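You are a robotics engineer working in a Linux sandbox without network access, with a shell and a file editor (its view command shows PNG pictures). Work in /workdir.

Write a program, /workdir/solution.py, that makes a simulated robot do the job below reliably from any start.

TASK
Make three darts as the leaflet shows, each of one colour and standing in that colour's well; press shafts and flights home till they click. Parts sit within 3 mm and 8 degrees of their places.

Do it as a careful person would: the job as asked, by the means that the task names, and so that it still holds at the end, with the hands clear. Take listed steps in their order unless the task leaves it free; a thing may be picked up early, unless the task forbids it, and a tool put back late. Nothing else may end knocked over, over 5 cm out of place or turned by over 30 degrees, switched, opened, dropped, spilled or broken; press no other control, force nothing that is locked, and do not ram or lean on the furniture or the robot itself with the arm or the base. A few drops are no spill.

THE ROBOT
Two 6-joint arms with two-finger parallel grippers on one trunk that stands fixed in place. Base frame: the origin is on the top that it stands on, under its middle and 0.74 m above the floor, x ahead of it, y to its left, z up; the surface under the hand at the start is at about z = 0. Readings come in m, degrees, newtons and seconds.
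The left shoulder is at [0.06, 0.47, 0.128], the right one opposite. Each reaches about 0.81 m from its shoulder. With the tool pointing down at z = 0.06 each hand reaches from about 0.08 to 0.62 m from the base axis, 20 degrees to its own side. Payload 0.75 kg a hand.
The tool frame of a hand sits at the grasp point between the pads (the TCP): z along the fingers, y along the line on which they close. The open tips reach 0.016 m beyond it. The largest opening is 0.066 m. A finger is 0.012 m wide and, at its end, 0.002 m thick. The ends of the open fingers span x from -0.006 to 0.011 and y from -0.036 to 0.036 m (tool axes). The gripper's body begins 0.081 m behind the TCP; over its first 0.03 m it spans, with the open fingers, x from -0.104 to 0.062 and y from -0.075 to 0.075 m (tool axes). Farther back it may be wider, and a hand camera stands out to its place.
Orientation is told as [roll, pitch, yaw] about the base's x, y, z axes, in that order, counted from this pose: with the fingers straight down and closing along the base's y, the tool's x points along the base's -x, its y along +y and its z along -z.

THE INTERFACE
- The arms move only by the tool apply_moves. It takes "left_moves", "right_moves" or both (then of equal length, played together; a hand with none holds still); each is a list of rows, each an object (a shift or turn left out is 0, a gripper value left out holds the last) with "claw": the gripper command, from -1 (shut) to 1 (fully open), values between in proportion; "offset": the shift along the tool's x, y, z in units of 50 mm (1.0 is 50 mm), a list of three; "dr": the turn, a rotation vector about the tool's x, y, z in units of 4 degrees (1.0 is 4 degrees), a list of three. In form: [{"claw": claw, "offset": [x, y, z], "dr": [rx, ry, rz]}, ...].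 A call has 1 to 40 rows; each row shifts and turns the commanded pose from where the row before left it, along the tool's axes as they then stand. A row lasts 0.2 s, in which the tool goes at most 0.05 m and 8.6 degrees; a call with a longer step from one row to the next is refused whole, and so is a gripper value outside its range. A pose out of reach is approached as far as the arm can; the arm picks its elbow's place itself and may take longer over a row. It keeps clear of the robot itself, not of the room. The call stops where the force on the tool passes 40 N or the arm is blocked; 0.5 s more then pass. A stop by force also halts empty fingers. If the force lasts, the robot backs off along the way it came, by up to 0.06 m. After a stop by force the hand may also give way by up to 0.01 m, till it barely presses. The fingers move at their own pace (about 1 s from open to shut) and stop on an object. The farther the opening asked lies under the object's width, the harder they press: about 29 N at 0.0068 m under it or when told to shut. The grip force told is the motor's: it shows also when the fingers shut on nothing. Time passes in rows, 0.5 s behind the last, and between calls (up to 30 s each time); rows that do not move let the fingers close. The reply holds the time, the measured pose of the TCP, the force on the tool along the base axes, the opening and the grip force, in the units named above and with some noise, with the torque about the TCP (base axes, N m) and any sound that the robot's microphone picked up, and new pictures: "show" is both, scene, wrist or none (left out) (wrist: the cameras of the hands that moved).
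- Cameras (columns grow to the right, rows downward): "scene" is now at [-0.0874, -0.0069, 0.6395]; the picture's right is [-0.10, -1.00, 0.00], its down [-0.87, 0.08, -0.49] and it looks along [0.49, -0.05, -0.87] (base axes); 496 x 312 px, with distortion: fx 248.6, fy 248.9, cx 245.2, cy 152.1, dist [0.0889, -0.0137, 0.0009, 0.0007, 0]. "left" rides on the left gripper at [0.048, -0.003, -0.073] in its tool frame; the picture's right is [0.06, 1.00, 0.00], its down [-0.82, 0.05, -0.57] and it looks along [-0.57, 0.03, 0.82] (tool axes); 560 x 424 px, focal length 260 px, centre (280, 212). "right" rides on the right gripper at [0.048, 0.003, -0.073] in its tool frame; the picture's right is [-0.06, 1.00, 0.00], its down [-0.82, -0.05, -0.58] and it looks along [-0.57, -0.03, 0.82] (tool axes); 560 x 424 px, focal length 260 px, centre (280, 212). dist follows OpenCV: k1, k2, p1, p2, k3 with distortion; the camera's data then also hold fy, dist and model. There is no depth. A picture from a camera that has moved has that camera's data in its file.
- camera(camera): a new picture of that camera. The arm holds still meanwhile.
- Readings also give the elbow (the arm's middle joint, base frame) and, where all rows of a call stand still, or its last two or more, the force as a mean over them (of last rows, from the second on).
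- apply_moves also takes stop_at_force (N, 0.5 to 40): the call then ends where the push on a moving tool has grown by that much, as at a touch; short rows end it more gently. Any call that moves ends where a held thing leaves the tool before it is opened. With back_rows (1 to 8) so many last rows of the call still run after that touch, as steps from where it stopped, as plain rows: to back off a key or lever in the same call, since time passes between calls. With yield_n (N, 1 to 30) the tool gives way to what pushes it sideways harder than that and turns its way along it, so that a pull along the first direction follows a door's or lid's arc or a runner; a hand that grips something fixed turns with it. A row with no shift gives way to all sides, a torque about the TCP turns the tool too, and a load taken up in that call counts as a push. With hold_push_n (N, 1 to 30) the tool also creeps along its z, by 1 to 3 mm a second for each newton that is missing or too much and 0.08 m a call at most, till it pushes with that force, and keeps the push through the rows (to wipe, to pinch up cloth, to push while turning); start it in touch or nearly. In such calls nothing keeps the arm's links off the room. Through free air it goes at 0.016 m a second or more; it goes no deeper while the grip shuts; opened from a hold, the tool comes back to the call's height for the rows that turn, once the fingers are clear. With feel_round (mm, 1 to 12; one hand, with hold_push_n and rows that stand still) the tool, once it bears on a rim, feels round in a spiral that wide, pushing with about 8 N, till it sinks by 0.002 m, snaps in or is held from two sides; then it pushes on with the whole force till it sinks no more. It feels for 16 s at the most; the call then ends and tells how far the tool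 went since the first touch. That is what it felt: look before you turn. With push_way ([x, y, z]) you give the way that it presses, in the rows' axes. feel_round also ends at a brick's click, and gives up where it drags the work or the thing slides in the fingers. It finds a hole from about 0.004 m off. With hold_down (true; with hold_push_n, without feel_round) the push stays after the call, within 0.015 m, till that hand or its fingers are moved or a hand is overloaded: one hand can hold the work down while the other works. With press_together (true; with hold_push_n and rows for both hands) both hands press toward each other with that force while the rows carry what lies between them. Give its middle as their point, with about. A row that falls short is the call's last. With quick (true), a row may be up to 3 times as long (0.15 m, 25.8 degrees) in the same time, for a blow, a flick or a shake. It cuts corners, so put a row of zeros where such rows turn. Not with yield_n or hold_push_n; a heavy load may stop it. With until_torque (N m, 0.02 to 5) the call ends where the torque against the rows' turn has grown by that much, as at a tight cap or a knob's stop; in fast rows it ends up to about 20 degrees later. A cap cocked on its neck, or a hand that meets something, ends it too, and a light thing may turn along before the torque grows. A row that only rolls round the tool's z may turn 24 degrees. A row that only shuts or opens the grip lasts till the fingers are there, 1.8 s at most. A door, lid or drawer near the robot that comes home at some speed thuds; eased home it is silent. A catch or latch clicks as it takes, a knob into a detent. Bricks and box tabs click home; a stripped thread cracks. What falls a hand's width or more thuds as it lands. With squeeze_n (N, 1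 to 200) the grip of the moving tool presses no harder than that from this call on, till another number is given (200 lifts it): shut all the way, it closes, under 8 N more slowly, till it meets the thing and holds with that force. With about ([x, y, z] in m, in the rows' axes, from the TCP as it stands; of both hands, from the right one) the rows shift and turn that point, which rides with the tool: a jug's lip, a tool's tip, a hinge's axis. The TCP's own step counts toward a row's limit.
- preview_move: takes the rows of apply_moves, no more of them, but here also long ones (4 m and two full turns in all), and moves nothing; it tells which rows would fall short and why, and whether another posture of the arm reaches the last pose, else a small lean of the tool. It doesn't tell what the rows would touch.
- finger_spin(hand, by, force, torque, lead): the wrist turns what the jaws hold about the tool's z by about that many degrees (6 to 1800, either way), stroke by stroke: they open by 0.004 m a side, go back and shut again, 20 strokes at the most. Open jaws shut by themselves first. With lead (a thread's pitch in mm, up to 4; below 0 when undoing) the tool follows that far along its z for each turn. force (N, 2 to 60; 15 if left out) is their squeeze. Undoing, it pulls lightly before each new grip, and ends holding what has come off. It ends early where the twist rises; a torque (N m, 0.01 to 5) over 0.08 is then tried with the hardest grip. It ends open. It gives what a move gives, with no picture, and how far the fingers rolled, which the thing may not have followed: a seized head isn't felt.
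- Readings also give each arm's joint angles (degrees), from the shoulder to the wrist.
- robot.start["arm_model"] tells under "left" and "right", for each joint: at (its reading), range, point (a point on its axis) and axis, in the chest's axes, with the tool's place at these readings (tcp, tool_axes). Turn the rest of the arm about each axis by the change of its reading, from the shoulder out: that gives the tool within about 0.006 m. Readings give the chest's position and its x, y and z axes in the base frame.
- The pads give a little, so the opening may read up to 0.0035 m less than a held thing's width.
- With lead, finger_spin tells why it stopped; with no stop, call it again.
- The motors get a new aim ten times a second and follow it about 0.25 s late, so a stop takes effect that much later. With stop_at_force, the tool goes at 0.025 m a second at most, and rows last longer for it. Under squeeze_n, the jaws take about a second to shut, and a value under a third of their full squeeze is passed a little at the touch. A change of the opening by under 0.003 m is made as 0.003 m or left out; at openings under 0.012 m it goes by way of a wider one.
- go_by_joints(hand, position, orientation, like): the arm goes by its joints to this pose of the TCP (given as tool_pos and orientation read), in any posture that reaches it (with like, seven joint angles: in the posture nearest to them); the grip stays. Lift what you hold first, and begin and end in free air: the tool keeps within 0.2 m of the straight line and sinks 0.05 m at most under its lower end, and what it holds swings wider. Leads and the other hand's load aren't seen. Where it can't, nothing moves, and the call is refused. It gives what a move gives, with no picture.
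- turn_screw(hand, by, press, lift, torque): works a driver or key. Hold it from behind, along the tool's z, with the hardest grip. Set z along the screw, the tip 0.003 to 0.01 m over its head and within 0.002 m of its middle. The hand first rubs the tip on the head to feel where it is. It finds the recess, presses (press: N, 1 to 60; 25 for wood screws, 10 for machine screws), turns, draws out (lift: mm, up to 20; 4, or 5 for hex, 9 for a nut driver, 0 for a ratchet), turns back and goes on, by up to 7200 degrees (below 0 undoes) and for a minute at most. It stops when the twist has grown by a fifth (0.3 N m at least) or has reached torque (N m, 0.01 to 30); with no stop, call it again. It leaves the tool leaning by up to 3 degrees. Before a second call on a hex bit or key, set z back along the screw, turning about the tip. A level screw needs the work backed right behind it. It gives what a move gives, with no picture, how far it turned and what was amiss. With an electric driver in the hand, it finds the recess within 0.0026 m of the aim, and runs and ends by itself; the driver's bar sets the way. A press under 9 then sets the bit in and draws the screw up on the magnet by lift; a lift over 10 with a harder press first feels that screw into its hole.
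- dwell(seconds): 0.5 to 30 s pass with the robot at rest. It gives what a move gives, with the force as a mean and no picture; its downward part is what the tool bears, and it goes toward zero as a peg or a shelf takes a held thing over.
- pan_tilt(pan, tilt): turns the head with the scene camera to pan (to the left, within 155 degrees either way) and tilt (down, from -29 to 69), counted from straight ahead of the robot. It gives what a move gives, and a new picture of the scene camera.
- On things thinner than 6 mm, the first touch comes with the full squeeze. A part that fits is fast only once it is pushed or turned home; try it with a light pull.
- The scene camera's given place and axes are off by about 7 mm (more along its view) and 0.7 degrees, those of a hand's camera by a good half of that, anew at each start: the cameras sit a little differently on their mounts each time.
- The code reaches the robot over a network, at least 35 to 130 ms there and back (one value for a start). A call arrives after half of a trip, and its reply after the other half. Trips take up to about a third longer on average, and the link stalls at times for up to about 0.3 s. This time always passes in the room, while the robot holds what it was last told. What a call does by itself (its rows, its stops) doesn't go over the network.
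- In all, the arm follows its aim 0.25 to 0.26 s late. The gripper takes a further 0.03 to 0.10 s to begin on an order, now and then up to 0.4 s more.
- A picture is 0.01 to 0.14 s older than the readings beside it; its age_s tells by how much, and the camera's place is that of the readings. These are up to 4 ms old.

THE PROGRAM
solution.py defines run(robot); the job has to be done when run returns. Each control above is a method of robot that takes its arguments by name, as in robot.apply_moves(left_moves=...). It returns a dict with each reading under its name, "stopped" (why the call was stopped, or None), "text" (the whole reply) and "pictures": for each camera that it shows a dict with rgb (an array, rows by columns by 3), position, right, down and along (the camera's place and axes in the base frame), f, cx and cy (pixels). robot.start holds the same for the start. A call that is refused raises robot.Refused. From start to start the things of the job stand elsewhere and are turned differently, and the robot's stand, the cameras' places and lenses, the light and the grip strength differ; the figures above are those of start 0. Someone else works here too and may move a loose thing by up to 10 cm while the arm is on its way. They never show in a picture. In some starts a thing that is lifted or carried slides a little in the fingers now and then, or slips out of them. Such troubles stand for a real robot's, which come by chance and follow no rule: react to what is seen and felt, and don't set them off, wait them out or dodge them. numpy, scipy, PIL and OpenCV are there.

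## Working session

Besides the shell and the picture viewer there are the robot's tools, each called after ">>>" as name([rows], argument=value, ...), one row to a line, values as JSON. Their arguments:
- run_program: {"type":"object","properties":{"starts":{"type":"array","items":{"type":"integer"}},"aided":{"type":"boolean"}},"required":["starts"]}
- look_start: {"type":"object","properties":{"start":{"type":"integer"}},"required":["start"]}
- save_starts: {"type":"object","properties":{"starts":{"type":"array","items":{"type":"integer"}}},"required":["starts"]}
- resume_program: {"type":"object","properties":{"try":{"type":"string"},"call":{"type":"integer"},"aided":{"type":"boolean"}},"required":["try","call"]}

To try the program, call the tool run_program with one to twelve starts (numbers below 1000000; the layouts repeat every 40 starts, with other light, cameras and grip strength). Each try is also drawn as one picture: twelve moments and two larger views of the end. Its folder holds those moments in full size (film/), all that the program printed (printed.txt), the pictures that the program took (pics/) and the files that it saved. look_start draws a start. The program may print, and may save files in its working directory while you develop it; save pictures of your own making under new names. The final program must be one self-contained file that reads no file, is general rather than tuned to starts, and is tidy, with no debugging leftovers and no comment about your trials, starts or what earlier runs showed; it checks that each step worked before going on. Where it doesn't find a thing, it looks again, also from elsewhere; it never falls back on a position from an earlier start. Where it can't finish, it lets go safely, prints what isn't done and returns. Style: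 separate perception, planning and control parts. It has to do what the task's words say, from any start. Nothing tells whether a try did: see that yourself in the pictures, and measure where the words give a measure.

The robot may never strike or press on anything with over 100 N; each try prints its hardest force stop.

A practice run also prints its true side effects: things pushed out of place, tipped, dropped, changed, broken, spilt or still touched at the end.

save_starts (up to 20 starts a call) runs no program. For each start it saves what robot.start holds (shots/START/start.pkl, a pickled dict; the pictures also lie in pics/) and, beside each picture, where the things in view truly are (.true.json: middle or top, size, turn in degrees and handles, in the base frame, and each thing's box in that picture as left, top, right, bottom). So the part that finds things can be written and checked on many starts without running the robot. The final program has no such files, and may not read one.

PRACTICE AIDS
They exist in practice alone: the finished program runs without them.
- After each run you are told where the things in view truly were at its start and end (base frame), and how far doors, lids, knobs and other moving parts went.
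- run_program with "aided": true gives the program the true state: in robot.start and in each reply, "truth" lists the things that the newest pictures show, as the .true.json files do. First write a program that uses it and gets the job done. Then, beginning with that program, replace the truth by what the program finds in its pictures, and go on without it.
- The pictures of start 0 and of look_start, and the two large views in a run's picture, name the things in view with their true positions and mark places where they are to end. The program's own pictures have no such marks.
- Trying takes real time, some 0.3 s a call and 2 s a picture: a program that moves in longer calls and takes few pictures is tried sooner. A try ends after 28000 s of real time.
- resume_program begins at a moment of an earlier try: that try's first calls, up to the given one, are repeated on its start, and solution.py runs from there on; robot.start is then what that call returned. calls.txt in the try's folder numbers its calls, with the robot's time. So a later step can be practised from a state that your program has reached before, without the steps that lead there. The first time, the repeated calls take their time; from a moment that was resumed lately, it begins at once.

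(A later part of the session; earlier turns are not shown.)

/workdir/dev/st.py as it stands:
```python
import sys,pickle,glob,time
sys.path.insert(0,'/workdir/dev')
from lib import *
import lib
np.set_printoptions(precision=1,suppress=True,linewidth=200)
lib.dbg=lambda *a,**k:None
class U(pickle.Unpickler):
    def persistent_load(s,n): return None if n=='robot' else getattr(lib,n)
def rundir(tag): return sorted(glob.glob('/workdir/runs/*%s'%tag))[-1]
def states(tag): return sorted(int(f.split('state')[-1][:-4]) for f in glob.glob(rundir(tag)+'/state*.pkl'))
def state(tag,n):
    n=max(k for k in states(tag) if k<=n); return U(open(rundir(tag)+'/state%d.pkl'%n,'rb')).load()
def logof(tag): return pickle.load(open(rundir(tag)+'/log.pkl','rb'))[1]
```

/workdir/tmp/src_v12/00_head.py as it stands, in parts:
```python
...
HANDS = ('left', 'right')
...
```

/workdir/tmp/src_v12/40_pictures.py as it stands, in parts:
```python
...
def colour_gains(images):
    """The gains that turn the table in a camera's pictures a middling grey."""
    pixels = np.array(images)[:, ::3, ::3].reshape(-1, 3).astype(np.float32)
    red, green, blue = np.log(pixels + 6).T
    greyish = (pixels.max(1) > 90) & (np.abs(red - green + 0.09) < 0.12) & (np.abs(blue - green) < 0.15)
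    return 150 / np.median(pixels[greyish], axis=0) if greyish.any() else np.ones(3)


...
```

>>> run_program(starts=[1032,1033,1034,1035,1036,1037,1038,1039,1040,1041,1042,1043])

```text
start 1032: the program ran to its end; ended at 715 s after 496 calls; force stops 0; side effects: none; picture: runs/049_start1032/film.png
truly, at the start (base frame, m): dart stand middle [0.263, -0.002, 0.016], turned -92.0 degrees; red dart nose middle [0.408, 0.18, 0.023], turned 50.0 degrees; brass collar middle [0.173, -0.246, 0.015], turned 179.0 degrees; blue dart nose middle [0.285, 0.258, 0.023], turned 31.0 degrees; brass collar middle [0.498, -0.301, 0.006], turned 51.0 degrees; green dart nose middle [0.356, 0.066, 0.014], turned -106.0 degrees; brass collar middle [0.197, -0.4, 0.007], turned -2.0 degrees; red dart shaft middle [0.374, 0.189, 0.071], turned -91.0 degrees; red dart flight middle [0.183, -0.309, 0.023], turned -32.0 degrees; blue dart shaft middle [0.376, 0.319, 0.071], turned -91.0 degrees; blue dart flight middle [0.416, -0.07, 0.014], turned -95.0 degrees; green dart shaft middle [0.375, 0.254, 0.071], turned -91.0 degrees; green dart flight middle [0.332, -0.451, 0.014], turned 72.0 degrees; flight board middle [0.303, -0.276, 0.011], turned -91.0 degrees; dart leaflet middle [0.555, -0.016, 0.133], turned -91.0 degrees; shaft board middle [0.315, 0.255, 0.017], turned -91.0 degrees
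truly, at the end (base frame, m): dart stand middle [0.263, -0.002, 0.016], turned -92.0 degrees; red dart nose middle [0.267, 0.072, 0.036], turned 143.0 degrees; brass collar middle [0.263, -0.002, 0.056], turned 132.0 degrees; blue dart nose middle [0.263, -0.002, 0.036], turned 149.0 degrees; brass collar middle [0.26, -0.077, 0.056], turned 94.0 degrees; green dart nose middle [0.26, -0.077, 0.036], turned -105.0 degrees; brass collar middle [0.267, 0.072, 0.056], turned 43.0 degrees; red dart shaft middle [0.267, 0.072, 0.096], turned -133.0 degrees; red dart flight middle [0.271, 0.072, 0.166], turned 91.0 degrees; blue dart shaft middle [0.263, -0.002, 0.096], turned 120.0 degrees; blue dart flight middle [0.262, -0.007, 0.166], turned -13.0 degrees; green dart shaft middle [0.26, -0.077, 0.096], turned -150.0 degrees; green dart flight middle [0.262, -0.073, 0.166], turned 152.0 degrees; shaft board middle [0.314, 0.256, 0.017], turned -91.0 degrees; flight board middle [0.303, -0.276, 0.011], turned -91.0 degrees; dart leaflet middle [0.555, -0.016, 0.133], turned -91.0 degrees
All three darts are made.

start 1033: the program ran to its end; ended at 784 s after 529 calls; force stops 0; side effects: none; picture: runs/049_start1033/film.png
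truly, at the start (base frame, m): dart stand middle [0.292, -0.04, 0.016], turned -94.0 degrees; red dart nose middle [0.354, 0.101, 0.009], turned -3.0 degrees; brass collar middle [0.4, -0.478, 0.006], turned 103.0 degrees; blue dart nose middle [0.414, 0.046, 0.014], turned -176.0 degrees; brass collar middle [0.204, -0.336, 0.015], turned 58.0 degrees; green dart nose middle [0.211, -0.05, 0.014], turned -29.0 degrees; brass collar middle [0.206, -0.219, 0.015], turned -89.0 degrees; red dart shaft middle [0.38, 0.173, 0.071], turned -90.0 degrees; red dart flight middle [0.445, -0.314, 0.023], turned 13.0 degrees; blue dart shaft middle [0.38, 0.303, 0.071], turned -90.0 degrees; blue dart flight middle [0.282, -0.457, 0.014], turned -167.0 degrees; green dart shaft middle [0.38, 0.238, 0.071], turned -90.0 degrees; green dart flight middle [0.423, -0.085, 0.014], turned 80.0 degrees; shaft board middle [0.32, 0.238, 0.017], turned -90.0 degrees; dart leaflet middle [0.566, -0.028, 0.133], turned -90.0 degrees; flight board middle [0.32, -0.293, 0.011], turned -90.0 degrees
truly, at the end (base frame, m): dart stand middle [0.292, -0.04, 0.016], turned -94.0 degrees; red dart nose middle [0.297, 0.034, 0.036], turned -115.0 degrees; brass collar middle [0.288, -0.115, 0.056], turned 162.0 degrees; blue dart nose middle [0.292, -0.041, 0.036], turned -175.0 degrees; green dart nose middle [0.287, -0.115, 0.036], turned -30.0 degrees; brass collar middle [0.292, -0.041, 0.056], turned -30.0 degrees; red dart shaft middle [0.297, 0.034, 0.096], turned 32.0 degrees; red dart flight middle [0.3, 0.038, 0.166], turned 147.0 degrees; blue dart shaft middle [0.292, -0.041, 0.096], turned -119.0 degrees; blue dart flight middle [0.293, -0.036, 0.166], turned 165.0 degrees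; green dart shaft middle [0.287, -0.115, 0.096], turned -149.0 degrees; green dart flight middle [0.291, -0.117, 0.166], turned 59.0 degrees; flight board middle [0.32, -0.293, 0.011], turned -90.0 degrees; shaft board middle [0.319, 0.238, 0.017], turned -90.0 degrees; dart leaflet middle [0.566, -0.028, 0.133], turned -90.0 degrees
All three darts are made.

start 1034: the program ran to its end; ended at 1090 s after 748 calls; force stops 0; side effects: none; picture: runs/049_start1034/film.png
truly, at the start (base frame, m): dart stand middle [0.27, -0.017, 0.016], turned -94.0 degrees; red dart nose middle [0.232, 0.277, 0.023], turned 146.0 degrees; brass collar middle [0.416, -0.15, 0.006], turned 46.0 degrees; blue dart nose middle [0.393, 0.006, 0.014], turned -170.0 degrees; brass collar middle [0.4, -0.476, 0.006], turned -108.0 degrees; green dart nose middle [0.36, 0.244, 0.023], turned 115.0 degrees; brass collar middle [0.097, -0.351, 0.006], turned -14.0 degrees; red dart shaft middle [0.387, 0.174, 0.071], turned -92.0 degrees; red dart flight middle [0.44, -0.394, 0.023], turned 17.0 degrees; blue dart shaft middle [0.391, 0.304, 0.071], turned -92.0 degrees; blue dart flight middle [0.181, -0.038, 0.014], turned -16.0 degrees; green dart shaft middle [0.389, 0.239, 0.071], turned -92.0 degrees; green dart flight middle [0.169, 0.02, 0.014], turned 128.0 degrees; flight board middle [0.313, -0.29, 0.011], turned -92.0 degrees; shaft board middle [0.329, 0.241, 0.017], turned -92.0 degrees; dart leaflet middle [0.567, -0.033, 0.133], turned -92.0 degrees
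truly, at the end (base frame, m): dart stand middle [0.27, -0.017, 0.016], turned -94.0 degrees; brass collar middle [0.264, -0.092, 0.056], turned -87.0 degrees; blue dart nose middle [0.269, -0.017, 0.036], turned -172.0 degrees; brass collar middle [0.269, -0.017, 0.056], turned -166.0 degrees; green dart nose middle [0.264, -0.092, 0.036], turned 25.0 degrees; brass collar middle [0.275, 0.058, 0.056], turned 123.0 degrees; red dart shaft middle [0.275, 0.057, 0.096], turned 15.0 degrees; red dart flight middle [0.277, 0.061, 0.166], turned 147.0 degrees; blue dart shaft middle [0.269, -0.017, 0.096], turned 158.0 degrees; blue dart flight middle [0.266, -0.014, 0.166], turned -125.0 degrees; green dart shaft middle [0.264, -0.092, 0.096], turned 147.0 degrees; green dart flight middle [0.263, -0.097, 0.166], turned -15.0 degrees; flight board middle [0.313, -0.29, 0.011], turned -92.0 degrees; shaft board middle [0.329, 0.242, 0.017], turned -92.0 degrees; dart leaflet middle [0.567, -0.033, 0.133], turned -92.0 degrees
All three darts are made.

start 1035: the program ran to its end; ended at 866 s after 569 calls; force stops 0; side effects: none; picture: runs/049_start1035/film.png
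truly, at the start (base frame, m): dart stand middle [0.264, -0.025, 0.016], turned -95.0 degrees; red dart nose middle [0.267, 0.106, 0.009], turned 175.0 degrees; brass collar middle [0.186, -0.393, 0.015], turned -93.0 degrees; blue dart nose middle [0.186, 0.302, 0.023], turned 121.0 degrees; brass collar middle [0.35, -0.074, 0.006], turned -38.0 degrees; green dart nose middle [0.401, 0.18, 0.023], turned -1.0 degrees; brass collar middle [0.468, -0.492, 0.006], turned 80.0 degrees; red dart shaft middle [0.374, 0.17, 0.071], turned -88.0 degrees; red dart flight middle [0.162, -0.227, 0.011], turned -20.0 degrees; blue dart shaft middle [0.37, 0.3, 0.071], turned -88.0 degrees; blue dart flight middle [0.233, -0.2, 0.023], turned -165.0 degrees; green dart shaft middle [0.372, 0.235, 0.071], turned -88.0 degrees; green dart flight middle [0.267, -0.328, 0.023], turned 32.0 degrees; shaft board middle [0.312, 0.233, 0.017], turned -89.0 degrees; flight board middle [0.326, -0.298, 0.011], turned -88.0 degrees; dart leaflet middle [0.565, -0.026, 0.133], turned -88.0 degrees
truly, at the end (base frame, m): dart stand middle [0.264, -0.025, 0.016], turned -95.0 degrees; red dart nose middle [0.27, 0.05, 0.036], turned -86.0 degrees; brass collar middle [0.27, 0.05, 0.056], turned 166.0 degrees; blue dart nose middle [0.265, -0.024, 0.036], turned -149.0 degrees; brass collar middle [0.265, -0.024, 0.056], turned 174.0 degrees; green dart nose middle [0.258, -0.099, 0.036], turned 74.0 degrees; brass collar middle [0.258, -0.099, 0.056], turned 121.0 degrees; red dart shaft middle [0.27, 0.05, 0.096], turned -179.0 degrees; red dart flight middle [0.275, 0.05, 0.166], turned 91.0 degrees; blue dart shaft middle [0.265, -0.024, 0.096], turned 164.0 degrees; blue dart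 flight middle [0.267, -0.021, 0.166], turned 141.0 degrees; green dart shaft middle [0.258, -0.099, 0.096], turned -15.0 degrees; green dart flight middle [0.259, -0.095, 0.166], turned 166.0 degrees; flight board middle [0.326, -0.298, 0.011], turned -88.0 degrees; shaft board middle [0.312, 0.233, 0.017], turned -89.0 degrees; dart leaflet middle [0.565, -0.026, 0.133], turned -88.0 degrees
All three darts are made.

start 1036: the program ran to its end; ended at 705 s after 462 calls; force stops 0; side effects: none; picture: runs/049_start1036/film.png
truly, at the start (base frame, m): dart stand middle [0.295, -0.042, 0.016], turned -88.0 degrees; red dart nose middle [0.192, 0.303, 0.023], turned -53.0 degrees; brass collar middle [0.412, 0.027, 0.006], turned -78.0 degrees; blue dart nose middle [0.241, 0.28, 0.023], turned 50.0 degrees; brass collar middle [0.392, -0.247, 0.015], turned -21.0 degrees; green dart nose middle [0.435, 0.443, 0.014], turned -103.0 degrees; brass collar middle [0.307, -0.398, 0.015], turned -55.0 degrees; red dart shaft middle [0.397, 0.174, 0.071], turned -89.0 degrees; red dart flight middle [0.426, -0.382, 0.023], turned -36.0 degrees; blue dart shaft middle [0.396, 0.304, 0.071], turned -90.0 degrees; blue dart flight middle [0.191, -0.11, 0.014], turned -158.0 degrees; green dart shaft middle [0.396, 0.239, 0.071], turned -89.0 degrees; green dart flight middle [0.476, -0.266, 0.023], turned 21.0 degrees; shaft board middle [0.336, 0.239, 0.017], turned -90.0 degrees; flight board middle [0.341, -0.293, 0.011], turned -89.0 degrees; dart leaflet middle [0.585, -0.025, 0.133], turned -89.0 degrees
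truly, at the end (base frame, m): dart stand middle [0.295, -0.042, 0.016], turned -88.0 degrees; red dart nose middle [0.292, 0.033, 0.036], turned -2.0 degrees; brass collar middle [0.292, 0.033, 0.056], turned -5.0 degrees; blue dart nose middle [0.295, -0.042, 0.036], turned -145.0 degrees; brass collar middle [0.295, -0.041, 0.056], turned 9.0 degrees; green dart nose middle [0.297, -0.117, 0.036], turned 94.0 degrees; brass collar middle [0.297, -0.117, 0.056], turned -11.0 degrees; red dart shaft middle [0.292, 0.033, 0.096], turned 180.0 degrees; red dart flight middle [0.295, 0.037, 0.166], turned 145.0 degrees; blue dart shaft middle [0.295, -0.042, 0.096], turned -165.0 degrees; blue dart flight middle [0.295, -0.046, 0.166], turned -3.0 degrees; green dart shaft middle [0.297, -0.117, 0.096], turned 148.0 degrees; green dart flight middle [0.299, -0.113, 0.166], turned 147.0 degrees; flight board middle [0.341, -0.293, 0.011], turned -89.0 degrees; shaft board middle [0.336, 0.239, 0.017], turned -89.0 degrees; dart leaflet middle [0.585, -0.025, 0.133], turned -89.0 degrees
All three darts are made.

start 1037: the program ran to its end; ended at 572 s after 504 calls; force stops 0; side effects: none; picture: runs/049_start1037/film.png
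truly, at the start (base frame, m): dart stand middle [0.276, -0.025, 0.016], turned -86.0 degrees; red dart nose middle [0.19, -0.127, 0.014], turned 160.0 degrees; brass collar middle [0.401, -0.369, 0.015], turned -174.0 degrees; blue dart nose middle [0.407, 0.345, 0.023], turned 115.0 degrees; green dart nose middle [0.174, 0.184, 0.023], turned -90.0 degrees; brass collar middle [0.181, -0.351, 0.015], turned 80.0 degrees; red dart shaft middle [0.376, 0.182, 0.071], turned -91.0 degrees; red dart flight middle [0.458, -0.28, 0.023], turned 80.0 degrees; blue dart shaft middle [0.377, 0.312, 0.071], turned -91.0 degrees; blue dart flight middle [0.383, -0.124, 0.014], turned 65.0 degrees; green dart shaft middle [0.376, 0.247, 0.071], turned -91.0 degrees; green dart flight middle [0.43, -0.223, 0.023], turned -56.0 degrees; shaft board middle [0.316, 0.248, 0.017], turned -91.0 degrees; flight board middle [0.311, -0.283, 0.011], turned -90.0 degrees; dart leaflet middle [0.56, -0.02, 0.133], turned -90.0 degrees
truly, at the end (base frame, m): dart stand middle [0.276, -0.025, 0.016], turned -86.0 degrees; red dart nose middle [0.19, -0.127, 0.014], turned 160.0 degrees; brass collar middle [0.401, -0.369, 0.015], turned -174.0 degrees; blue dart nose middle [0.407, 0.345, 0.023], turned 115.0 degrees; brass collar middle [0.501, -0.492, 0.006], turned 162.0 degrees; green dart nose middle [0.174, 0.184, 0.023], turned -90.0 degrees; brass collar middle [0.181, -0.351, 0.015], turned 80.0 degrees; red dart shaft middle [0.376, 0.182, 0.071], turned -91.0 degrees; red dart flight middle [0.458, -0.28, 0.023], turned 80.0 degrees; blue dart shaft middle [0.377, 0.312, 0.071], turned -91.0 degrees; blue dart flight middle [0.383, -0.124, 0.014], turned 65.0 degrees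; green dart shaft middle [0.376, 0.247, 0.071], turned -91.0 degrees; green dart flight middle [0.43, -0.223, 0.023], turned -56.0 degrees; shaft board middle [0.316, 0.248, 0.017], turned -91.0 degrees; flight board middle [0.311, -0.283, 0.011], turned -90.0 degrees; red t-shirt middle [0.39, -0.761, 0.002], its own corners (two of the hem, then the upper outer ends) [[0.208, -1.021, 0.002], [0.573, -1.02, 0.003], [0.665, -0.634, 0.003], [0.116, -0.634, 0.003]], the middle of its top edge [0.39, -0.537, 0.002], 100% lying open
Setback at the first look: the stand and the boards are not found.
Setback at the first look: the stand and the boards are not found.
Setback at the first look: the stand and the boards are not found.
Not done: no dart is made.

start 1038: the program ran to its end; ended at 776 s after 535 calls; force stops 0; side effects: none; picture: runs/049_start1038/film.png
truly, at the start (base frame, m): dart stand middle [0.281, -0.006, 0.016], turned -85.0 degrees; red dart nose middle [0.183, -0.085, 0.014], turned 128.0 degrees; brass collar middle [0.448, -0.299, 0.015], turned -116.0 degrees; blue dart nose middle [0.362, 0.336, 0.023], turned -67.0 degrees; brass collar middle [0.197, -0.252, 0.015], turned 12.0 degrees; green dart nose middle [0.172, -0.019, 0.014], turned -16.0 degrees; brass collar middle [0.418, -0.197, 0.015], turned -121.0 degrees; red dart shaft middle [0.393, 0.18, 0.071], turned -93.0 degrees; red dart flight middle [0.377, -0.216, 0.023], turned -123.0 degrees; blue dart shaft middle [0.4, 0.31, 0.071], turned -93.0 degrees; blue dart flight middle [0.259, -0.252, 0.023], turned 155.0 degrees; green dart shaft middle [0.397, 0.245, 0.071], turned -93.0 degrees; green dart flight middle [0.194, -0.43, 0.014], turned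 52.0 degrees; shaft board middle [0.336, 0.249, 0.017], turned -93.0 degrees; flight board middle [0.306, -0.282, 0.011], turned -93.0 degrees; dart leaflet middle [0.568, -0.031, 0.133], turned -93.0 degrees
truly, at the end (base frame, m): dart stand middle [0.281, -0.006, 0.016], turned -85.0 degrees; red dart nose middle [0.274, 0.069, 0.036], turned -96.0 degrees; brass collar middle [0.289, -0.08, 0.056], turned -89.0 degrees; blue dart nose middle [0.281, -0.006, 0.036], turned -64.0 degrees; brass collar middle [0.281, -0.006, 0.056], turned -6.0 degrees; green dart nose middle [0.289, -0.08, 0.036], turned -6.0 degrees; brass collar middle [0.274, 0.07, 0.056], turned -24.0 degrees; red dart shaft middle [0.274, 0.069, 0.096], turned -121.0 degrees; red dart flight middle [0.277, 0.073, 0.166], turned 147.0 degrees; blue dart shaft middle [0.281, -0.006, 0.096], turned -165.0 degrees; blue dart flight middle [0.284, -0.003, 0.166], turned 135.0 degrees; green dart shaft middle [0.289, -0.08, 0.096], turned 163.0 degrees; green dart flight middle [0.29, -0.076, 0.166], turned 164.0 degrees; flight board middle [0.306, -0.282, 0.011], turned -93.0 degrees; shaft board middle [0.336, 0.249, 0.017], turned -93.0 degrees; dart leaflet middle [0.568, -0.031, 0.133], turned -93.0 degrees
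All three darts are made.

start 1039: the program ran to its end; ended at 941 s after 641 calls; force stops 0; side effects: none; picture: runs/049_start1039/film.png
truly, at the start (base frame, m): dart stand middle [0.261, -0.046, 0.016], turned -85.0 degrees; red dart nose middle [0.186, 0.252, 0.023], turned 112.0 degrees; brass collar middle [0.253, -0.406, 0.015], turned 162.0 degrees; blue dart nose middle [0.369, 0.407, 0.014], turned 160.0 degrees; brass collar middle [0.433, -0.228, 0.015], turned -57.0 degrees; green dart nose middle [0.319, 0.283, 0.023], turned 8.0 degrees; brass collar middle [0.305, -0.227, 0.015], turned -82.0 degrees; red dart shaft middle [0.38, 0.167, 0.071], turned -89.0 degrees; red dart flight middle [0.445, -0.29, 0.023], turned -139.0 degrees; blue dart shaft middle [0.378, 0.297, 0.071], turned -89.0 degrees; blue dart flight middle [0.429, -0.154, 0.014], turned -154.0 degrees; green dart shaft middle [0.379, 0.232, 0.071], turned -89.0 degrees; green dart flight middle [0.348, -0.112, 0.014], turned 89.0 degrees; shaft board middle [0.319, 0.232, 0.017], turned -89.0 degrees; dart leaflet middle [0.568, -0.032, 0.133], turned -89.0 degrees; flight board middle [0.324, -0.3, 0.011], turned -89.0 degrees
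truly, at the end (base frame, m): dart stand middle [0.261, -0.046, 0.016], turned -85.0 degrees; red dart nose middle [0.255, 0.028, 0.036], turned 113.0 degrees; brass collar middle [0.255, 0.029, 0.056], turned 26.0 degrees; blue dart nose middle [0.261, -0.046, 0.036], turned 178.0 degrees; brass collar middle [0.261, -0.046, 0.056], turned 176.0 degrees; green dart nose middle [0.268, -0.121, 0.036], turned 87.0 degrees; brass collar middle [0.268, -0.121, 0.056], turned -16.0 degrees; red dart shaft middle [0.255, 0.028, 0.096], turned 166.0 degrees; red dart flight middle [0.259, 0.03, 0.166], turned 105.0 degrees; blue dart shaft middle [0.261, -0.046, 0.096], turned -26.0 degrees; blue dart flight middle [0.264, -0.05, 0.166], turned 37.0 degrees; green dart shaft middle [0.268, -0.121, 0.096], turned -20.0 degrees; green dart flight middle [0.27, -0.117, 0.166], turned 148.0 degrees; flight board middle [0.324, -0.3, 0.011], turned -89.0 degrees; shaft board middle [0.318, 0.232, 0.017], turned -89.0 degrees; dart leaflet middle [0.568, -0.032, 0.133], turned -89.0 degrees
Setback with the green dart: the green nose is not where it was.
Setback with the red dart: the red flight is not where it was.
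All three darts are made.

start 1040: the program ran to its end; ended at 803 s after 516 calls; force stops 0; side effects: none; picture: runs/049_start1040/film.png
truly, at the start (base frame, m): dart stand middle [0.261, -0.024, 0.016], turned -106.0 degrees; red dart nose middle [0.374, 0.088, 0.014], turned -58.0 degrees; brass collar middle [0.368, -0.278, 0.015], turned -52.0 degrees; blue dart nose middle [0.423, 0.338, 0.023], turned -147.0 degrees; brass collar middle [0.471, -0.266, 0.007], turned 90.0 degrees; green dart nose middle [0.326, 0.34, 0.023], turned 80.0 degrees; brass collar middle [0.283, -0.386, 0.015], turned -54.0 degrees; red dart shaft middle [0.358, 0.17, 0.071], turned -88.0 degrees; red dart flight middle [0.212, -0.213, 0.023], turned -39.0 degrees; blue dart shaft middle [0.355, 0.3, 0.071], turned -88.0 degrees; blue dart flight middle [0.405, -0.164, 0.014], turned -177.0 degrees; green dart shaft middle [0.356, 0.235, 0.071], turned -88.0 degrees; green dart flight middle [0.402, -0.45, 0.014], turned 93.0 degrees; shaft board middle [0.296, 0.233, 0.017], turned -88.0 degrees; flight board middle [0.311, -0.298, 0.011], turned -88.0 degrees; dart leaflet middle [0.55, -0.026, 0.133], turned -88.0 degrees
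truly, at the end (base frame, m): dart stand middle [0.261, -0.024, 0.016], turned -106.0 degrees; red dart nose middle [0.281, 0.049, 0.036], turned -55.0 degrees; brass collar middle [0.26, -0.023, 0.056], turned -6.0 degrees; blue dart nose middle [0.26, -0.024, 0.036], turned -138.0 degrees; brass collar middle [0.282, 0.049, 0.056], turned -80.0 degrees; green dart nose middle [0.24, -0.095, 0.036], turned 84.0 degrees; brass collar middle [0.239, -0.096, 0.056], turned 4.0 degrees; red dart shaft middle [0.281, 0.049, 0.096], turned 137.0 degrees; red dart flight middle [0.278, 0.051, 0.166], turned -121.0 degrees; blue dart shaft middle [0.26, -0.024, 0.096], turned 121.0 degrees; blue dart flight middle [0.264, -0.027, 0.166], turned 48.0 degrees; green dart shaft middle [0.24, -0.095, 0.096], turned 120.0 degrees; green dart flight middle [0.24, -0.091, 0.166], turned -180.0 degrees; flight board middle [0.311, -0.298, 0.011], turned -88.0 degrees; shaft board middle [0.296, 0.233, 0.017], turned -88.0 degrees; dart leaflet middle [0.55, -0.026, 0.133], turned -88.0 degrees
All three darts are made.

start 1041: the program ran to its end; ended at 817 s after 540 calls; force stops 0; side effects: none; picture: runs/049_start1041/film.png
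truly, at the start (base frame, m): dart stand middle [0.279, -0.039, 0.016], turned -89.0 degrees; red dart nose middle [0.157, -0.13, 0.014], turned -27.0 degrees; brass collar middle [0.166, -0.017, 0.006], turned -60.0 degrees; blue dart nose middle [0.3, 0.401, 0.014], turned 172.0 degrees; brass collar middle [0.371, -0.143, 0.006], turned 67.0 degrees; green dart nose middle [0.339, 0.192, 0.023], turned -129.0 degrees; brass collar middle [0.196, -0.135, 0.006], turned -59.0 degrees; red dart shaft middle [0.38, 0.173, 0.071], turned -90.0 degrees; red dart flight middle [0.462, -0.36, 0.023], turned -8.0 degrees; blue dart shaft middle [0.38, 0.303, 0.071], turned -90.0 degrees; blue dart flight middle [0.178, -0.204, 0.023], turned 4.0 degrees; green dart shaft middle [0.38, 0.238, 0.071], turned -90.0 degrees; green dart flight middle [0.172, -0.385, 0.023], turned 173.0 degrees; shaft board middle [0.32, 0.238, 0.017], turned -90.0 degrees; flight board middle [0.32, -0.293, 0.011], turned -90.0 degrees; dart leaflet middle [0.566, -0.028, 0.133], turned -90.0 degrees
truly, at the end (base frame, m): dart stand middle [0.279, -0.039, 0.016], turned -89.0 degrees; red dart nose middle [0.279, 0.037, 0.036], turned -147.0 degrees; brass collar middle [0.278, 0.036, 0.056], turned 20.0 degrees; blue dart nose middle [0.28, -0.039, 0.036], turned 11.0 degrees; brass collar middle [0.28, -0.113, 0.056], turned 79.0 degrees; green dart nose middle [0.281, -0.113, 0.036], turned 151.0 degrees; brass collar middle [0.28, -0.039, 0.056], turned -61.0 degrees; red dart shaft middle [0.279, 0.037, 0.096], turned 120.0 degrees; red dart flight middle [0.281, 0.041, 0.166], turned 152.0 degrees; blue dart shaft middle [0.28, -0.039, 0.096], turned -75.0 degrees; blue dart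 flight middle [0.28, -0.034, 0.166], turned 178.0 degrees; green dart shaft middle [0.281, -0.113, 0.096], turned -17.0 degrees; green dart flight middle [0.285, -0.111, 0.166], turned 120.0 degrees; flight board middle [0.32, -0.293, 0.011], turned -90.0 degrees; shaft board middle [0.32, 0.238, 0.017], turned -90.0 degrees; dart leaflet middle [0.566, -0.028, 0.133], turned -90.0 degrees
All three darts are made.

start 1042: the program ran to its end; ended at 782 s after 545 calls; force stops 0; side effects: none; picture: runs/049_start1042/film.png
truly, at the start (base frame, m): dart stand middle [0.248, -0.022, 0.016], turned -83.0 degrees; red dart nose middle [0.38, 0.018, 0.014], turned -21.0 degrees; brass collar middle [0.397, -0.256, 0.015], turned 167.0 degrees; blue dart nose middle [0.489, 0.276, 0.009], turned 98.0 degrees; brass collar middle [0.372, -0.083, 0.006], turned -27.0 degrees; green dart nose middle [0.402, 0.065, 0.014], turned -74.0 degrees; red dart shaft middle [0.377, 0.182, 0.071], turned -92.0 degrees; red dart flight middle [0.245, -0.289, 0.023], turned -51.0 degrees; blue dart shaft middle [0.381, 0.311, 0.071], turned -92.0 degrees; blue dart flight middle [0.425, -0.337, 0.023], turned -17.0 degrees; green dart shaft middle [0.379, 0.246, 0.071], turned -92.0 degrees; green dart flight middle [0.252, -0.436, 0.014], turned 26.0 degrees; flight board middle [0.304, -0.283, 0.011], turned -92.0 degrees; shaft board middle [0.319, 0.248, 0.017], turned -92.0 degrees; dart leaflet middle [0.557, -0.025, 0.133], turned -92.0 degrees
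truly, at the end (base frame, m): dart stand middle [0.248, -0.022, 0.016], turned -83.0 degrees; red dart nose middle [0.239, 0.052, 0.036], turned -17.0 degrees; brass collar middle [0.258, -0.097, 0.056], turned 47.0 degrees; blue dart nose middle [0.248, -0.023, 0.036], turned -3.0 degrees; brass collar middle [0.249, -0.023, 0.056], turned -29.0 degrees; green dart nose middle [0.258, -0.097, 0.036], turned -164.0 degrees; brass collar middle [0.239, 0.052, 0.056], turned 19.0 degrees; red dart shaft middle [0.239, 0.052, 0.096], turned -105.0 degrees; red dart flight middle [0.244, 0.053, 0.166], turned 101.0 degrees; blue dart shaft middle [0.248, -0.023, 0.096], turned -59.0 degrees; blue dart flight middle [0.251, -0.019, 0.166], turned 141.0 degrees; green dart shaft middle [0.258, -0.097, 0.096], turned -151.0 degrees; green dart flight middle [0.26, -0.093, 0.166], turned 151.0 degrees; flight board middle [0.304, -0.283, 0.011], turned -92.0 degrees; shaft board middle [0.318, 0.249, 0.017], turned -92.0 degrees; dart leaflet middle [0.557, -0.025, 0.133], turned -92.0 degrees
Setback with the green dart: the green flight is not where it was.
All three darts are made.

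start 1043: the program ran to its end; ended at 756 s after 520 calls; force stops 0; side effects: none; picture: runs/049_start1043/film.png
truly, at the start (base frame, m): dart stand middle [0.289, -0.007, 0.016], turned -96.0 degrees; red dart nose middle [0.177, 0.062, 0.014], turned -142.0 degrees; brass collar middle [0.168, -0.198, 0.007], turned 87.0 degrees; blue dart nose middle [0.207, 0.328, 0.023], turned 43.0 degrees; brass collar middle [0.2, -0.004, 0.006], turned -104.0 degrees; green dart nose middle [0.169, 0.249, 0.009], turned 81.0 degrees; brass collar middle [0.226, -0.309, 0.015], turned 120.0 degrees; red dart shaft middle [0.396, 0.187, 0.071], turned -90.0 degrees; red dart flight middle [0.183, -0.34, 0.012], turned 35.0 degrees; blue dart shaft middle [0.397, 0.317, 0.071], turned -90.0 degrees; blue dart flight middle [0.346, -0.24, 0.023], turned 47.0 degrees; green dart shaft middle [0.397, 0.252, 0.071], turned -90.0 degrees; green dart flight middle [0.412, 0.029, 0.014], turned -71.0 degrees; shaft board middle [0.336, 0.253, 0.017], turned -90.0 degrees; dart leaflet middle [0.582, -0.014, 0.133], turned -90.0 degrees; flight board middle [0.335, -0.279, 0.011], turned -90.0 degrees
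truly, at the end (base frame, m): dart stand middle [0.289, -0.007, 0.016], turned -96.0 degrees; red dart nose middle [0.298, 0.067, 0.036], turned -141.0 degrees; brass collar middle [0.289, -0.007, 0.056], turned -135.0 degrees; blue dart nose middle [0.289, -0.007, 0.036], turned 179.0 degrees; brass collar middle [0.298, 0.067, 0.056], turned -60.0 degrees; green dart nose middle [0.281, -0.082, 0.036], turned 152.0 degrees; brass collar middle [0.281, -0.082, 0.056], turned 119.0 degrees; red dart shaft middle [0.298, 0.067, 0.096], turned -179.0 degrees; red dart flight middle [0.302, 0.068, 0.166], turned 105.0 degrees; blue dart shaft middle [0.289, -0.007, 0.096], turned -74.0 degrees; blue dart flight middle [0.293, -0.004, 0.166], turned 133.0 degrees; green dart shaft middle [0.281, -0.082, 0.096], turned -150.0 degrees; green dart flight middle [0.284, -0.078, 0.166], turned 150.0 degrees; flight board middle [0.335, -0.279, 0.011], turned -90.0 degrees; shaft board middle [0.335, 0.253, 0.017], turned -90.0 degrees; dart leaflet middle [0.582, -0.014, 0.133], turned -90.0 degrees
All three darts are made.
```

```bash
cd /workdir; L=$(ls runs/049_start1037/pics/*.png | sed 's/.*\///;s/.png//' | sort -n | grep -v scene | sed -n '3,22p'); echo $L; cat > dev/mont2.py <<'E'
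import sys,glob,cv2,numpy as np
d=sorted(glob.glob('/workdir/runs/*%s'%sys.argv[1]))[-1]; cols=int(sys.argv[2]); T=[]
for n in sys.argv[3:]:
    im=cv2.imread(d+'/pics/%s.png'%n); im=cv2.resize(im,(336,254),interpolation=cv2.INTER_AREA); cv2.putText(im,n,(4,18),0,0.6,(0,255,255),2); T.append(im)
T+=[T[0]*0]*(-len(T)%cols)
cv2.imwrite('/workdir/tmp/a.png',np.vstack([np.hstack(T[i:i+cols]) for i in range(0,len(T),cols)]))
E
dev/py dev/mont2.py 049_start1037 5 $L; cat src/45_calibration.py
```

```text
006_left 009_left 013_left 016_left 020_left 023_left 026_left 030_left 034_left 037_right 041_right 044_right 048_right 052_right 055_right 058_right 062_right 066_right 072_left 076_left
# =============================================================================
# Perception: the furniture, and the arms' calibration by it
# =============================================================================

def ring_pixels(view):
    """The middles of the stand's three painted rings in a picture, or None."""
    spots = [[], [], []]
    for colour, found in zip(COLOURS, spots):
        for blob in view.blobs(colour, least=30, level=0.1):
            outline = cv2.convexHull(blob.astype(np.int32))
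            filled = cv2.moments(outline)
            if filled['m00'] > 0.9 * len(blob):
                pixel = np.array([filled['m10'], filled['m01']]) / filled['m00']
                middle = view.at_height(pixel, STAND_TOP)
                radii = [np.linalg.norm(view.at_height(rim, STAND_TOP) - middle) for rim in outline[:, 0]]
                if min(radii) > 0.45 * max(radii):
                    found.append((pixel, middle, np.mean(radii) / RING_RADIUS))
    spacing = np.linalg.norm(WELL_PLACES['red'])
    for trio in itertools.product(*spots):
        pixels, (red, blue, green), sizes = map(np.array, zip(*trio))
        scale = np.linalg.norm(red - green) / (2 * spacing)
        if (0.6 < scale < 1.6 and np.abs(sizes / scale - 1).max() < 0.3
                and np.linalg.norm((red + green) / 2 - blue) < 0.15 * spacing * scale):
            return pixels
    return None


def stand_from_rings(view, pixels):
    red, blue, green = (view.at_height(pixel, STAND_TOP) for pixel in pixels)
    return flat_pose(*blue[:2], yaw_of(red - green) - 90 * DEG)


def ring_middles(view, stand, pixels):
    """Sets the rings' middles against the model's, in the form of edges."""
    points = np.repeat(carry(stand, np.array(list(WELL_PLACES.values())) + Z * STAND_TOP), 2, axis=0)
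    normals = np.tile(np.eye(2), (3, 1))
    offsets = ((np.repeat(pixels, 2, axis=0) - view.project(points)[0]) * normals).sum(1)
    return Edges(normals, view.motion_rows(points, normals), np.full(6, 9.0), offsets, np.ones(6, bool))


def stand_edges(view, stand, reach, things=()):
    """Edges of the stand's top and of its rings, where these things do not hide them."""
    found = [find_edges(view, STAND.at(stand), 'wood', reach, hiders=things, floor=8 * MM)]
    for colour, place in WELL_PLACES.items():
        for ring in (RING, RING_HOLE):
            found.append(find_edges(view, ring.at(stand @ shift(place)), colour, min(reach, 4),
                                    hollow=ring is RING_HOLE, hiders=things))
    return [edges for edges in found if edges]


def board_edges(view, board, reach, hiders):
    edges = find_edges(view, BOARD.at(board), 'wood', reach, hiders=hiders, floor=BOARD_TOP - 0.2 * MM)
    return [edges] if edges else []


def finger_edges(view, reach):
    """Edges of the camera's own two fingertips."""
    found = []
    for side in FINGERS:
        finger = view.tools[view.hand] @ shift(Y * side * view.openings[view.hand] / 2)
        corners = carry(finger, FINGERTIP_RIM * (1, side, 1))
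        points = np.linspace(corners[:-1], corners[1:], 10)[2:-3].reshape(-1, 3)
        along = np.tile(unit(np.diff(view.project(corners)[0], axis=0)), (5, 1))
        normals = side * along[:, ::-1] * (-1, 1)
        offsets, seen = edge_offsets(view, view.project(points)[0], normals, 'dark', reach)
        found.append(Edges(normals, view.motion_rows(points, normals), np.full(15, 0.3), offsets, seen))
    return found


def adjust(arms, views, furniture, sightings, tolerance):
    """One joint correction of the arms' errors and the furniture's poses; returns the new poses.

    Each sighting is a view, the index of a piece of furniture (None for the
    camera's own fingers) and a list of edges.
    """
    count = len(ARM_ERROR_SPREAD)
    first_view = 2 * count + 3 * len(furniture)
    spread = np.r_[ARM_ERROR_SPREAD, ARM_ERROR_SPREAD, [0.1] * 3 * len(furniture),
                   [0.1 * MM, 0.1 * MM, 0.1 * MM, 0.03 * DEG, 0.03 * DEG, 0.03 * DEG] * len(views)]
    state = np.zeros(len(spread))
    state[:2 * count] = np.concatenate([arms[hand].error for hand in HANDS])
    rows, offsets, weights = [], [], []
    for view, index, found in sightings:
        arm, back = arms[view.hand], invert(view.pose)
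        motion = np.zeros((6, len(spread)))
        for k, probe in enumerate(np.eye(count) * 1e-6):
            if index is not None or k >= count - 6:
                moved = arm.camera_pose(view.joints[view.hand], arm.error + probe)
                motion[:, HANDS.index(view.hand) * count + k] = -twist_of(moved @ back) / 1e-6
        if index is not None:
            motion[:, 2 * count + 3 * index + np.arange(3)] = twist_map(furniture[index])[:, (0, 1, 5)]
            motion[:, first_view + 6 * views.index(view) + np.arange(6)] = twist_map(view.pose)
        for edges in found:
            rows.append(edges.rows[edges.found] @ motion)
            offsets.append(edges.offsets[edges.found])
            weights.append(edges.weights[edges.found])
    if not rows:
        return furniture
    step, _ = robust_step(np.vstack(rows), np.concatenate(offsets), np.concatenate(weights), state, spread, tolerance)
    for i, hand in enumerate(HANDS):
        arms[hand].error += step[i * count:(i + 1) * count]
    for view in views:
        view.place(arms)
    return [pose @ flat_pose(*move) for pose, move in zip(furniture, step[2 * count:first_view].reshape(-1, 3))]


def level_grid(xs, ys, height):
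    return np.stack([*np.meshgrid(xs, ys, indexing='ij'), np.full((len(xs), len(ys)), height)], -1)


def colour_map(views, colour, grid):
    """How far the views agree that a grid's points have some colour, from -1 to 1."""
    votes, seen = np.zeros(grid.shape[:2]), np.zeros(grid.shape[:2])
    for view in views:
        pixels, depth = view.project(grid)
        rgb = view.sample(np.clip(pixels, -9, 999))
        clear = view.frames(pixels) & (depth > 0.05) & (rgb.max(2) > 70)
        votes += clear * (2 * likeness(colour, rgb) - 1)
        seen += clear
    return (votes / np.maximum(seen, 1)).astype(np.float32)


def find_boards(views, stand):
    """Finds a board on either side of the robot in a map of wood-coloured places."""
    cell = 4 * MM
    grid = level_grid(np.arange(-0.1, 0.75, cell), np.arange(-0.75, 0.75, cell), BOARD_TOP)
    wood = colour_map(views, 'wood', grid)
    wood[STAND.at(stand).distance(grid.reshape(-1, 3)).reshape(wood.shape) < 0.015] = 0
    around = np.stack(np.meshgrid(*[np.arange(-55, 56) * cell] * 2, indexing='ij'), -1)
    best = {}
    for yaw in np.arange(-24, 25, 1.5) * DEG:
        beyond = (np.abs(around @ turn(Z * yaw)[:2, :2]) - BOARD_SIZE / 2).max(-1)
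        kernel = np.where(np.abs(beyond) < 0.025, -np.sign(beyond), 0).astype(np.float32)
        match = cv2.filter2D(wood, -1, kernel, borderType=cv2.BORDER_CONSTANT)
        for side in (1, -1):
            scores = np.where(grid[..., 1] * side > 0.1, match, -np.inf)
            at = np.unravel_index(scores.argmax(), scores.shape)
            if side not in best or scores[at] > best[side][0]:
                best[side] = scores[at], flat_pose(*grid[at][:2], yaw)
    return [best[1][1], best[-1][1]]


def find_stand(arms, views):
    """The empty stand's rough pose, or None. The arms are roughly calibrated on the way."""
    rings = [(view, pixels) for view in views if (pixels := ring_pixels(view)) is not None]
    if {view.hand for view, _ in rings} != set(HANDS):
        return None
    guesses = [stand_from_rings(view, pixels) for view, pixels in rings]
    stand = min(guesses, key=lambda a: sum(np.linalg.norm(a - b) for b in guesses))
    rings = [ring for ring, guess in zip(rings, guesses) if np.linalg.norm((guess - stand)[:, 3]) < 0.16]
    for tolerance in (20, 6, 2):
        sightings = [(view, 0, [ring_middles(view, stand, pixels)]) for view, pixels in rings]
        stand, = adjust(arms, views, [stand], sightings, tolerance)
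    for reach in (10, 5, 3):
        sightings = [(view, 0, stand_edges(view, stand, reach)) for view, _ in rings]
        stand, = adjust(arms, views, [stand], sightings, reach / 5)
    return stand


def borne_out(found, leeway=1.2):
    """The share of some outlines that the pictures show within so many pixels of where they should be."""
    return (sum(edges.weights @ (edges.found & (np.abs(edges.offsets) < leeway)) for edges in found)
            / (sum(edges.weights.sum() for edges in found) + 10))


def match_rings(views, near):
    """The stand's pose, not far from a given one, that best fits maps of the three rings' colours."""
    cell = 2 * MM
    steps = np.arange(-110, 111) * cell
    grid = level_grid(steps, steps, STAND_TOP) + near[:3, 3]
    radii = np.hypot(*np.meshgrid(steps[96:-96], steps[96:-96]))
    kernel = np.select([radii < RING_INNER_RADIUS, radii < RING_RADIUS, radii < 24 * MM], [0, 1, -0.5])
    rings = {colour: cv2.filter2D(colour_map(views, colour, grid), -1, kernel) for colour in COLOURS}
    options = []
    for yaw in yaw_of(near[:, 0]) + np.arange(-45, 46, 1.5) * DEG:
        match = sum(np.roll(rings[colour], -np.round(carry(turn(Z * yaw), place)[:2] / cell).astype(int), (0, 1))
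                    for colour, place in WELL_PLACES.items())
        options.append((match.max(), *grid.reshape(-1, 3)[match.argmax(), :2], yaw))
    return flat_pose(*max(options)[1:])


def follow_stand(scene, views):
    """Moves the scene's stand if the views, taken with calibrated arms, plainly show it elsewhere."""
    def fitted(stand):
        for reach in (8, 5, 3, 2):
            darts = [part.solid().at(stand @ invert(scene.stand)) for part in scene.parts if part.dart]
            found = [edges for view in views for edges in stand_edges(view, stand, reach, darts)]
            if not found:
                break
            step, _ = robust_step(np.vstack([edges.rows for edges in found]) @ twist_map(stand)[:, (0, 1, 5)],
                                  np.concatenate([edges.offsets for edges in found]),
                                  np.concatenate([edges.weights * edges.found for edges in found]),
                                  np.zeros(3), np.array([5 * MM, 5 * MM, 3 * DEG]), reach / 3)
            stand = stand @ flat_pose(*step)
        return borne_out(found, 2), stand

    share, stand = fitted(match_rings(views, scene.stand))
    moved = max(np.linalg.norm(carry(stand, place) - carry(scene.stand, place)) for place in WELL_PLACES.values())
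    dbg('  stand', share * 100, moved / MM)
    if share > 0.4 and moved > 5 * MM:
        print('The stand has been moved.')
        scene.move_stand(stand)


def calibrate(arms, views, earlier=None):
    """Calibrates both arms by the stand and the boards; returns the scene, or None if they are not found.

    The stand is looked for near where an earlier scene has it, or else anywhere.
    """
    for view in views:
        view.place(arms)
    if earlier:
        follow_stand(earlier, views)
    stand, things = (earlier.stand, earlier.things()) if earlier else (find_stand(arms, views), [])
    if stand is None:
        return None
    furniture = [stand] + find_boards(views, stand)
    for reach in (14, 8, 4, 3, 2):
        hiders = [STAND.at(furniture[0]), RACK.at(furniture[1])]
        sightings = [(view, 0, stand_edges(view, furniture[0], reach, things)) for view in views]
        sightings += [(view, i, board_edges(view, furniture[i], reach, hiders)) for view in views for i in (1, 2)]
        sightings += [(view, None, finger_edges(view, reach)) for view in views]
        furniture = adjust(arms, views, furniture, sightings, reach / 5)
    shares = [borne_out([edges for _, i, found in sightings if i == index for edges in found]) for index in range(3)]
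    dbg('  borne out', np.round(shares, 2).tolist())
    return Scene(furniture[0], furniture[1:]) if min(shares) > 0.4 else None
```

View /workdir/tmp/a.png

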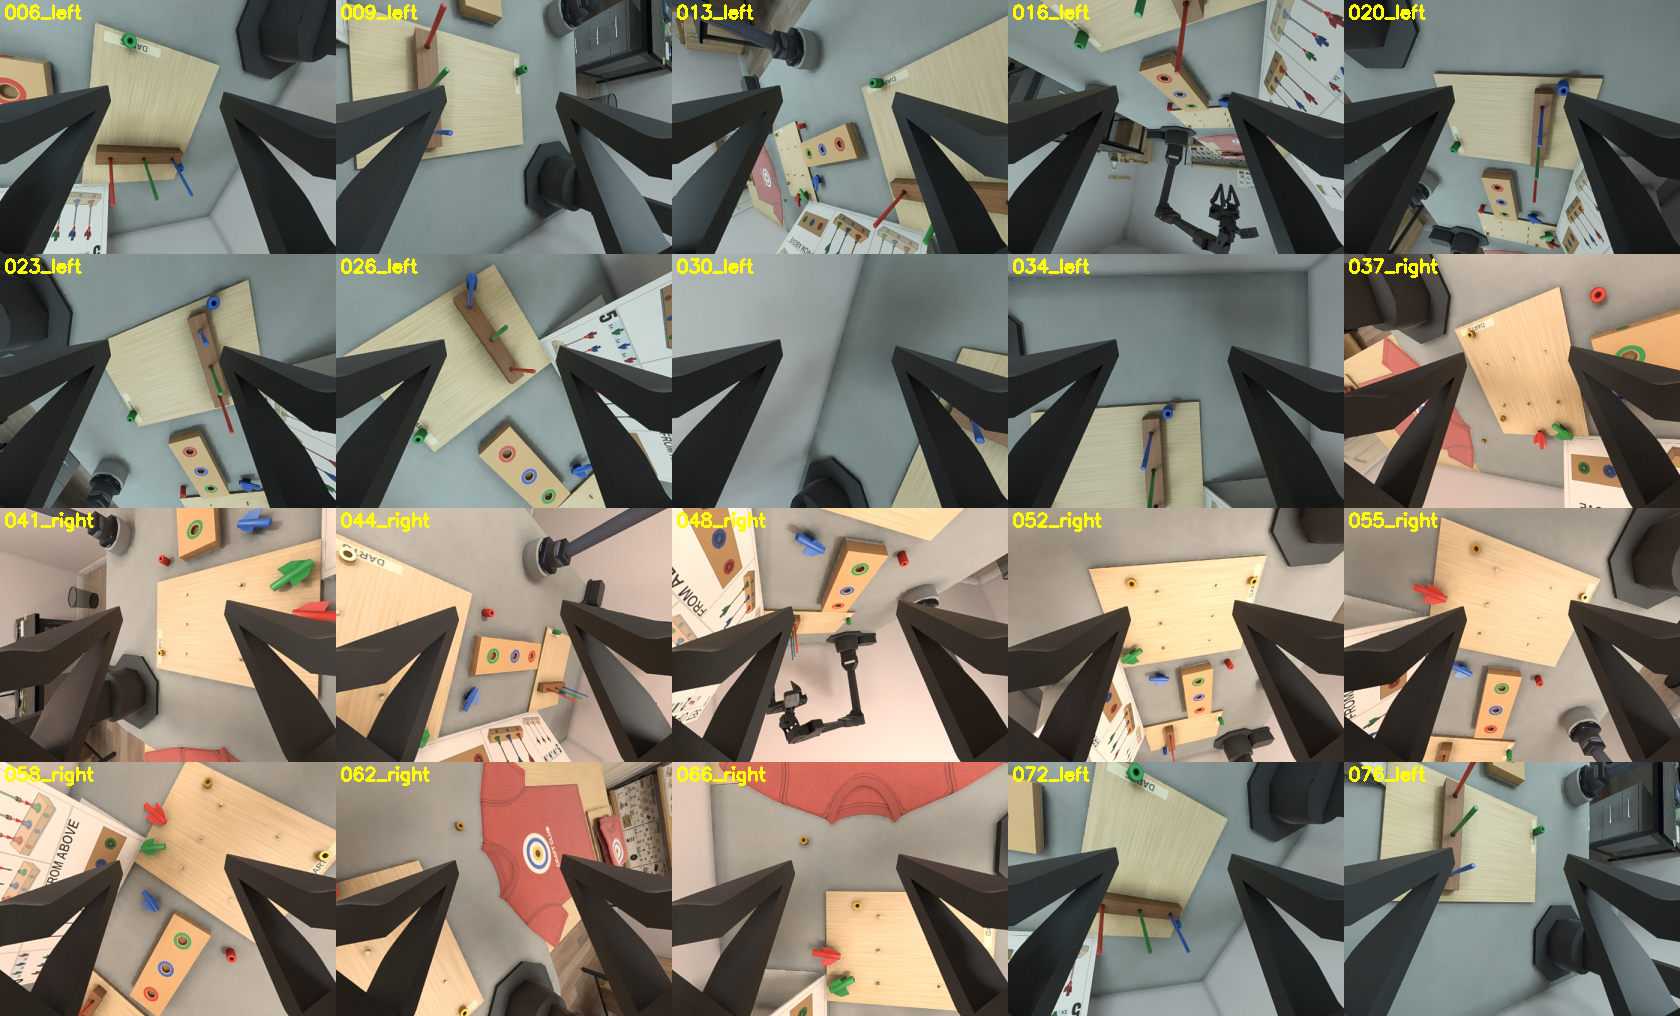

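```bash
cd /workdir; cat > dev/wb.py <<'E'
from st import *
d=rundir(sys.argv[1])
for h in HANDS:
    fs=sorted(glob.glob(d+'/pics/*_%s.png'%h),key=lambda f:int(f.split('/')[-1].split('_')[0]))[1:11]
    ims=[cv2.GaussianBlur(cv2.imread(f)[...,::-1].copy(),(0,0),.7) for f in fs]
    px=np.array(ims)[:,::3,::3].reshape(-1,3).astype(np.float32); r,g,b=np.log(px+6).T
    grey=(px.max(1)>90)&(np.abs(r-g+.09)<.12)&(np.abs(b-g)<.15)
    print(h,'gains',np.round(colour_gains(ims),2).tolist(),'share taken as table %.3f'%grey.mean())
E
cd dev; ./py wb.py 049_start1037; ./py wb.py 048_start277; cd ..; ls shots | wc -l; ls shots | tr '\n' ' '; du -sh shots; ls shots/0 shots/0/pics
```

```text
left gains [1.159999966621399, 1.0399999618530273, 1.059999942779541] share taken as table 0.489
right gains [0.5899999737739563, 0.6000000238418579, 0.6700000166893005] share taken as table 0.004
left gains [1.2400000095367432, 1.0299999713897705, 1.0199999809265137] share taken as table 0.531
right gains [1.2300000190734863, 1.0800000429153442, 1.0800000429153442] share taken as table 0.458
40
0 1 10 11 12 13 14 15 16 17 18 19 2 20 21 22 23 24 25 26 27 28 29 3 30 31 32 33 34 35 36 37 38 39 4 5 6 7 8 9 108M	shots
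shots/0:
pics
start.pkl

shots/0/pics:
000_left.json
000_left.png
000_left.true.json
000_right.json
000_right.png
000_right.true.json
000_scene.json
000_scene.png
000_scene.true.json
```

>>> save_starts(starts=[1037,2001,2002,2003,2004,2005,2006,2007,2008,2009,2010,2011,2012,2013,2014,2015,2016,2017,2018,2019])

```text
shots/1037: start.pkl, pics/000_scene.true.json, pics/000_right.true.json, pics/000_left.true.json
shots/2001: start.pkl, pics/000_scene.true.json, pics/000_right.true.json, pics/000_left.true.json
shots/2002: start.pkl, pics/000_scene.true.json, pics/000_right.true.json, pics/000_left.true.json
shots/2003: start.pkl, pics/000_scene.true.json, pics/000_right.true.json, pics/000_left.true.json
shots/2004: start.pkl, pics/000_scene.true.json, pics/000_right.true.json, pics/000_left.true.json
shots/2005: start.pkl, pics/000_scene.true.json, pics/000_right.true.json, pics/000_left.true.json
shots/2006: start.pkl, pics/000_scene.true.json, pics/000_right.true.json, pics/000_left.true.json
shots/2007: start.pkl, pics/000_scene.true.json, pics/000_right.true.json, pics/000_left.true.json
shots/2008: start.pkl, pics/000_scene.true.json, pics/000_right.true.json, pics/000_left.true.json
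shots/2009: start.pkl, pics/000_scene.true.json, pics/000_right.true.json, pics/000_left.true.json
shots/2010: start.pkl, pics/000_scene.true.json, pics/000_right.true.json, pics/000_left.true.json
shots/2011: start.pkl, pics/000_scene.true.json, pics/000_right.true.json, pics/000_left.true.json
shots/2012: start.pkl, pics/000_scene.true.json, pics/000_right.true.json, pics/000_left.true.json
shots/2013: start.pkl, pics/000_scene.true.json, pics/000_right.true.json, pics/000_left.true.json
shots/2014: start.pkl, pics/000_scene.true.json, pics/000_right.true.json, pics/000_left.true.json
shots/2015: start.pkl, pics/000_scene.true.json, pics/000_right.true.json, pics/000_left.true.json
shots/2016: start.pkl, pics/000_scene.true.json, pics/000_right.true.json, pics/000_left.true.json
shots/2017: start.pkl, pics/000_scene.true.json, pics/000_right.true.json, pics/000_left.true.json
shots/2018: start.pkl, pics/000_scene.true.json, pics/000_right.true.json, pics/000_left.true.json
shots/2019: start.pkl, pics/000_scene.true.json, pics/000_right.true.json, pics/000_left.true.json
```

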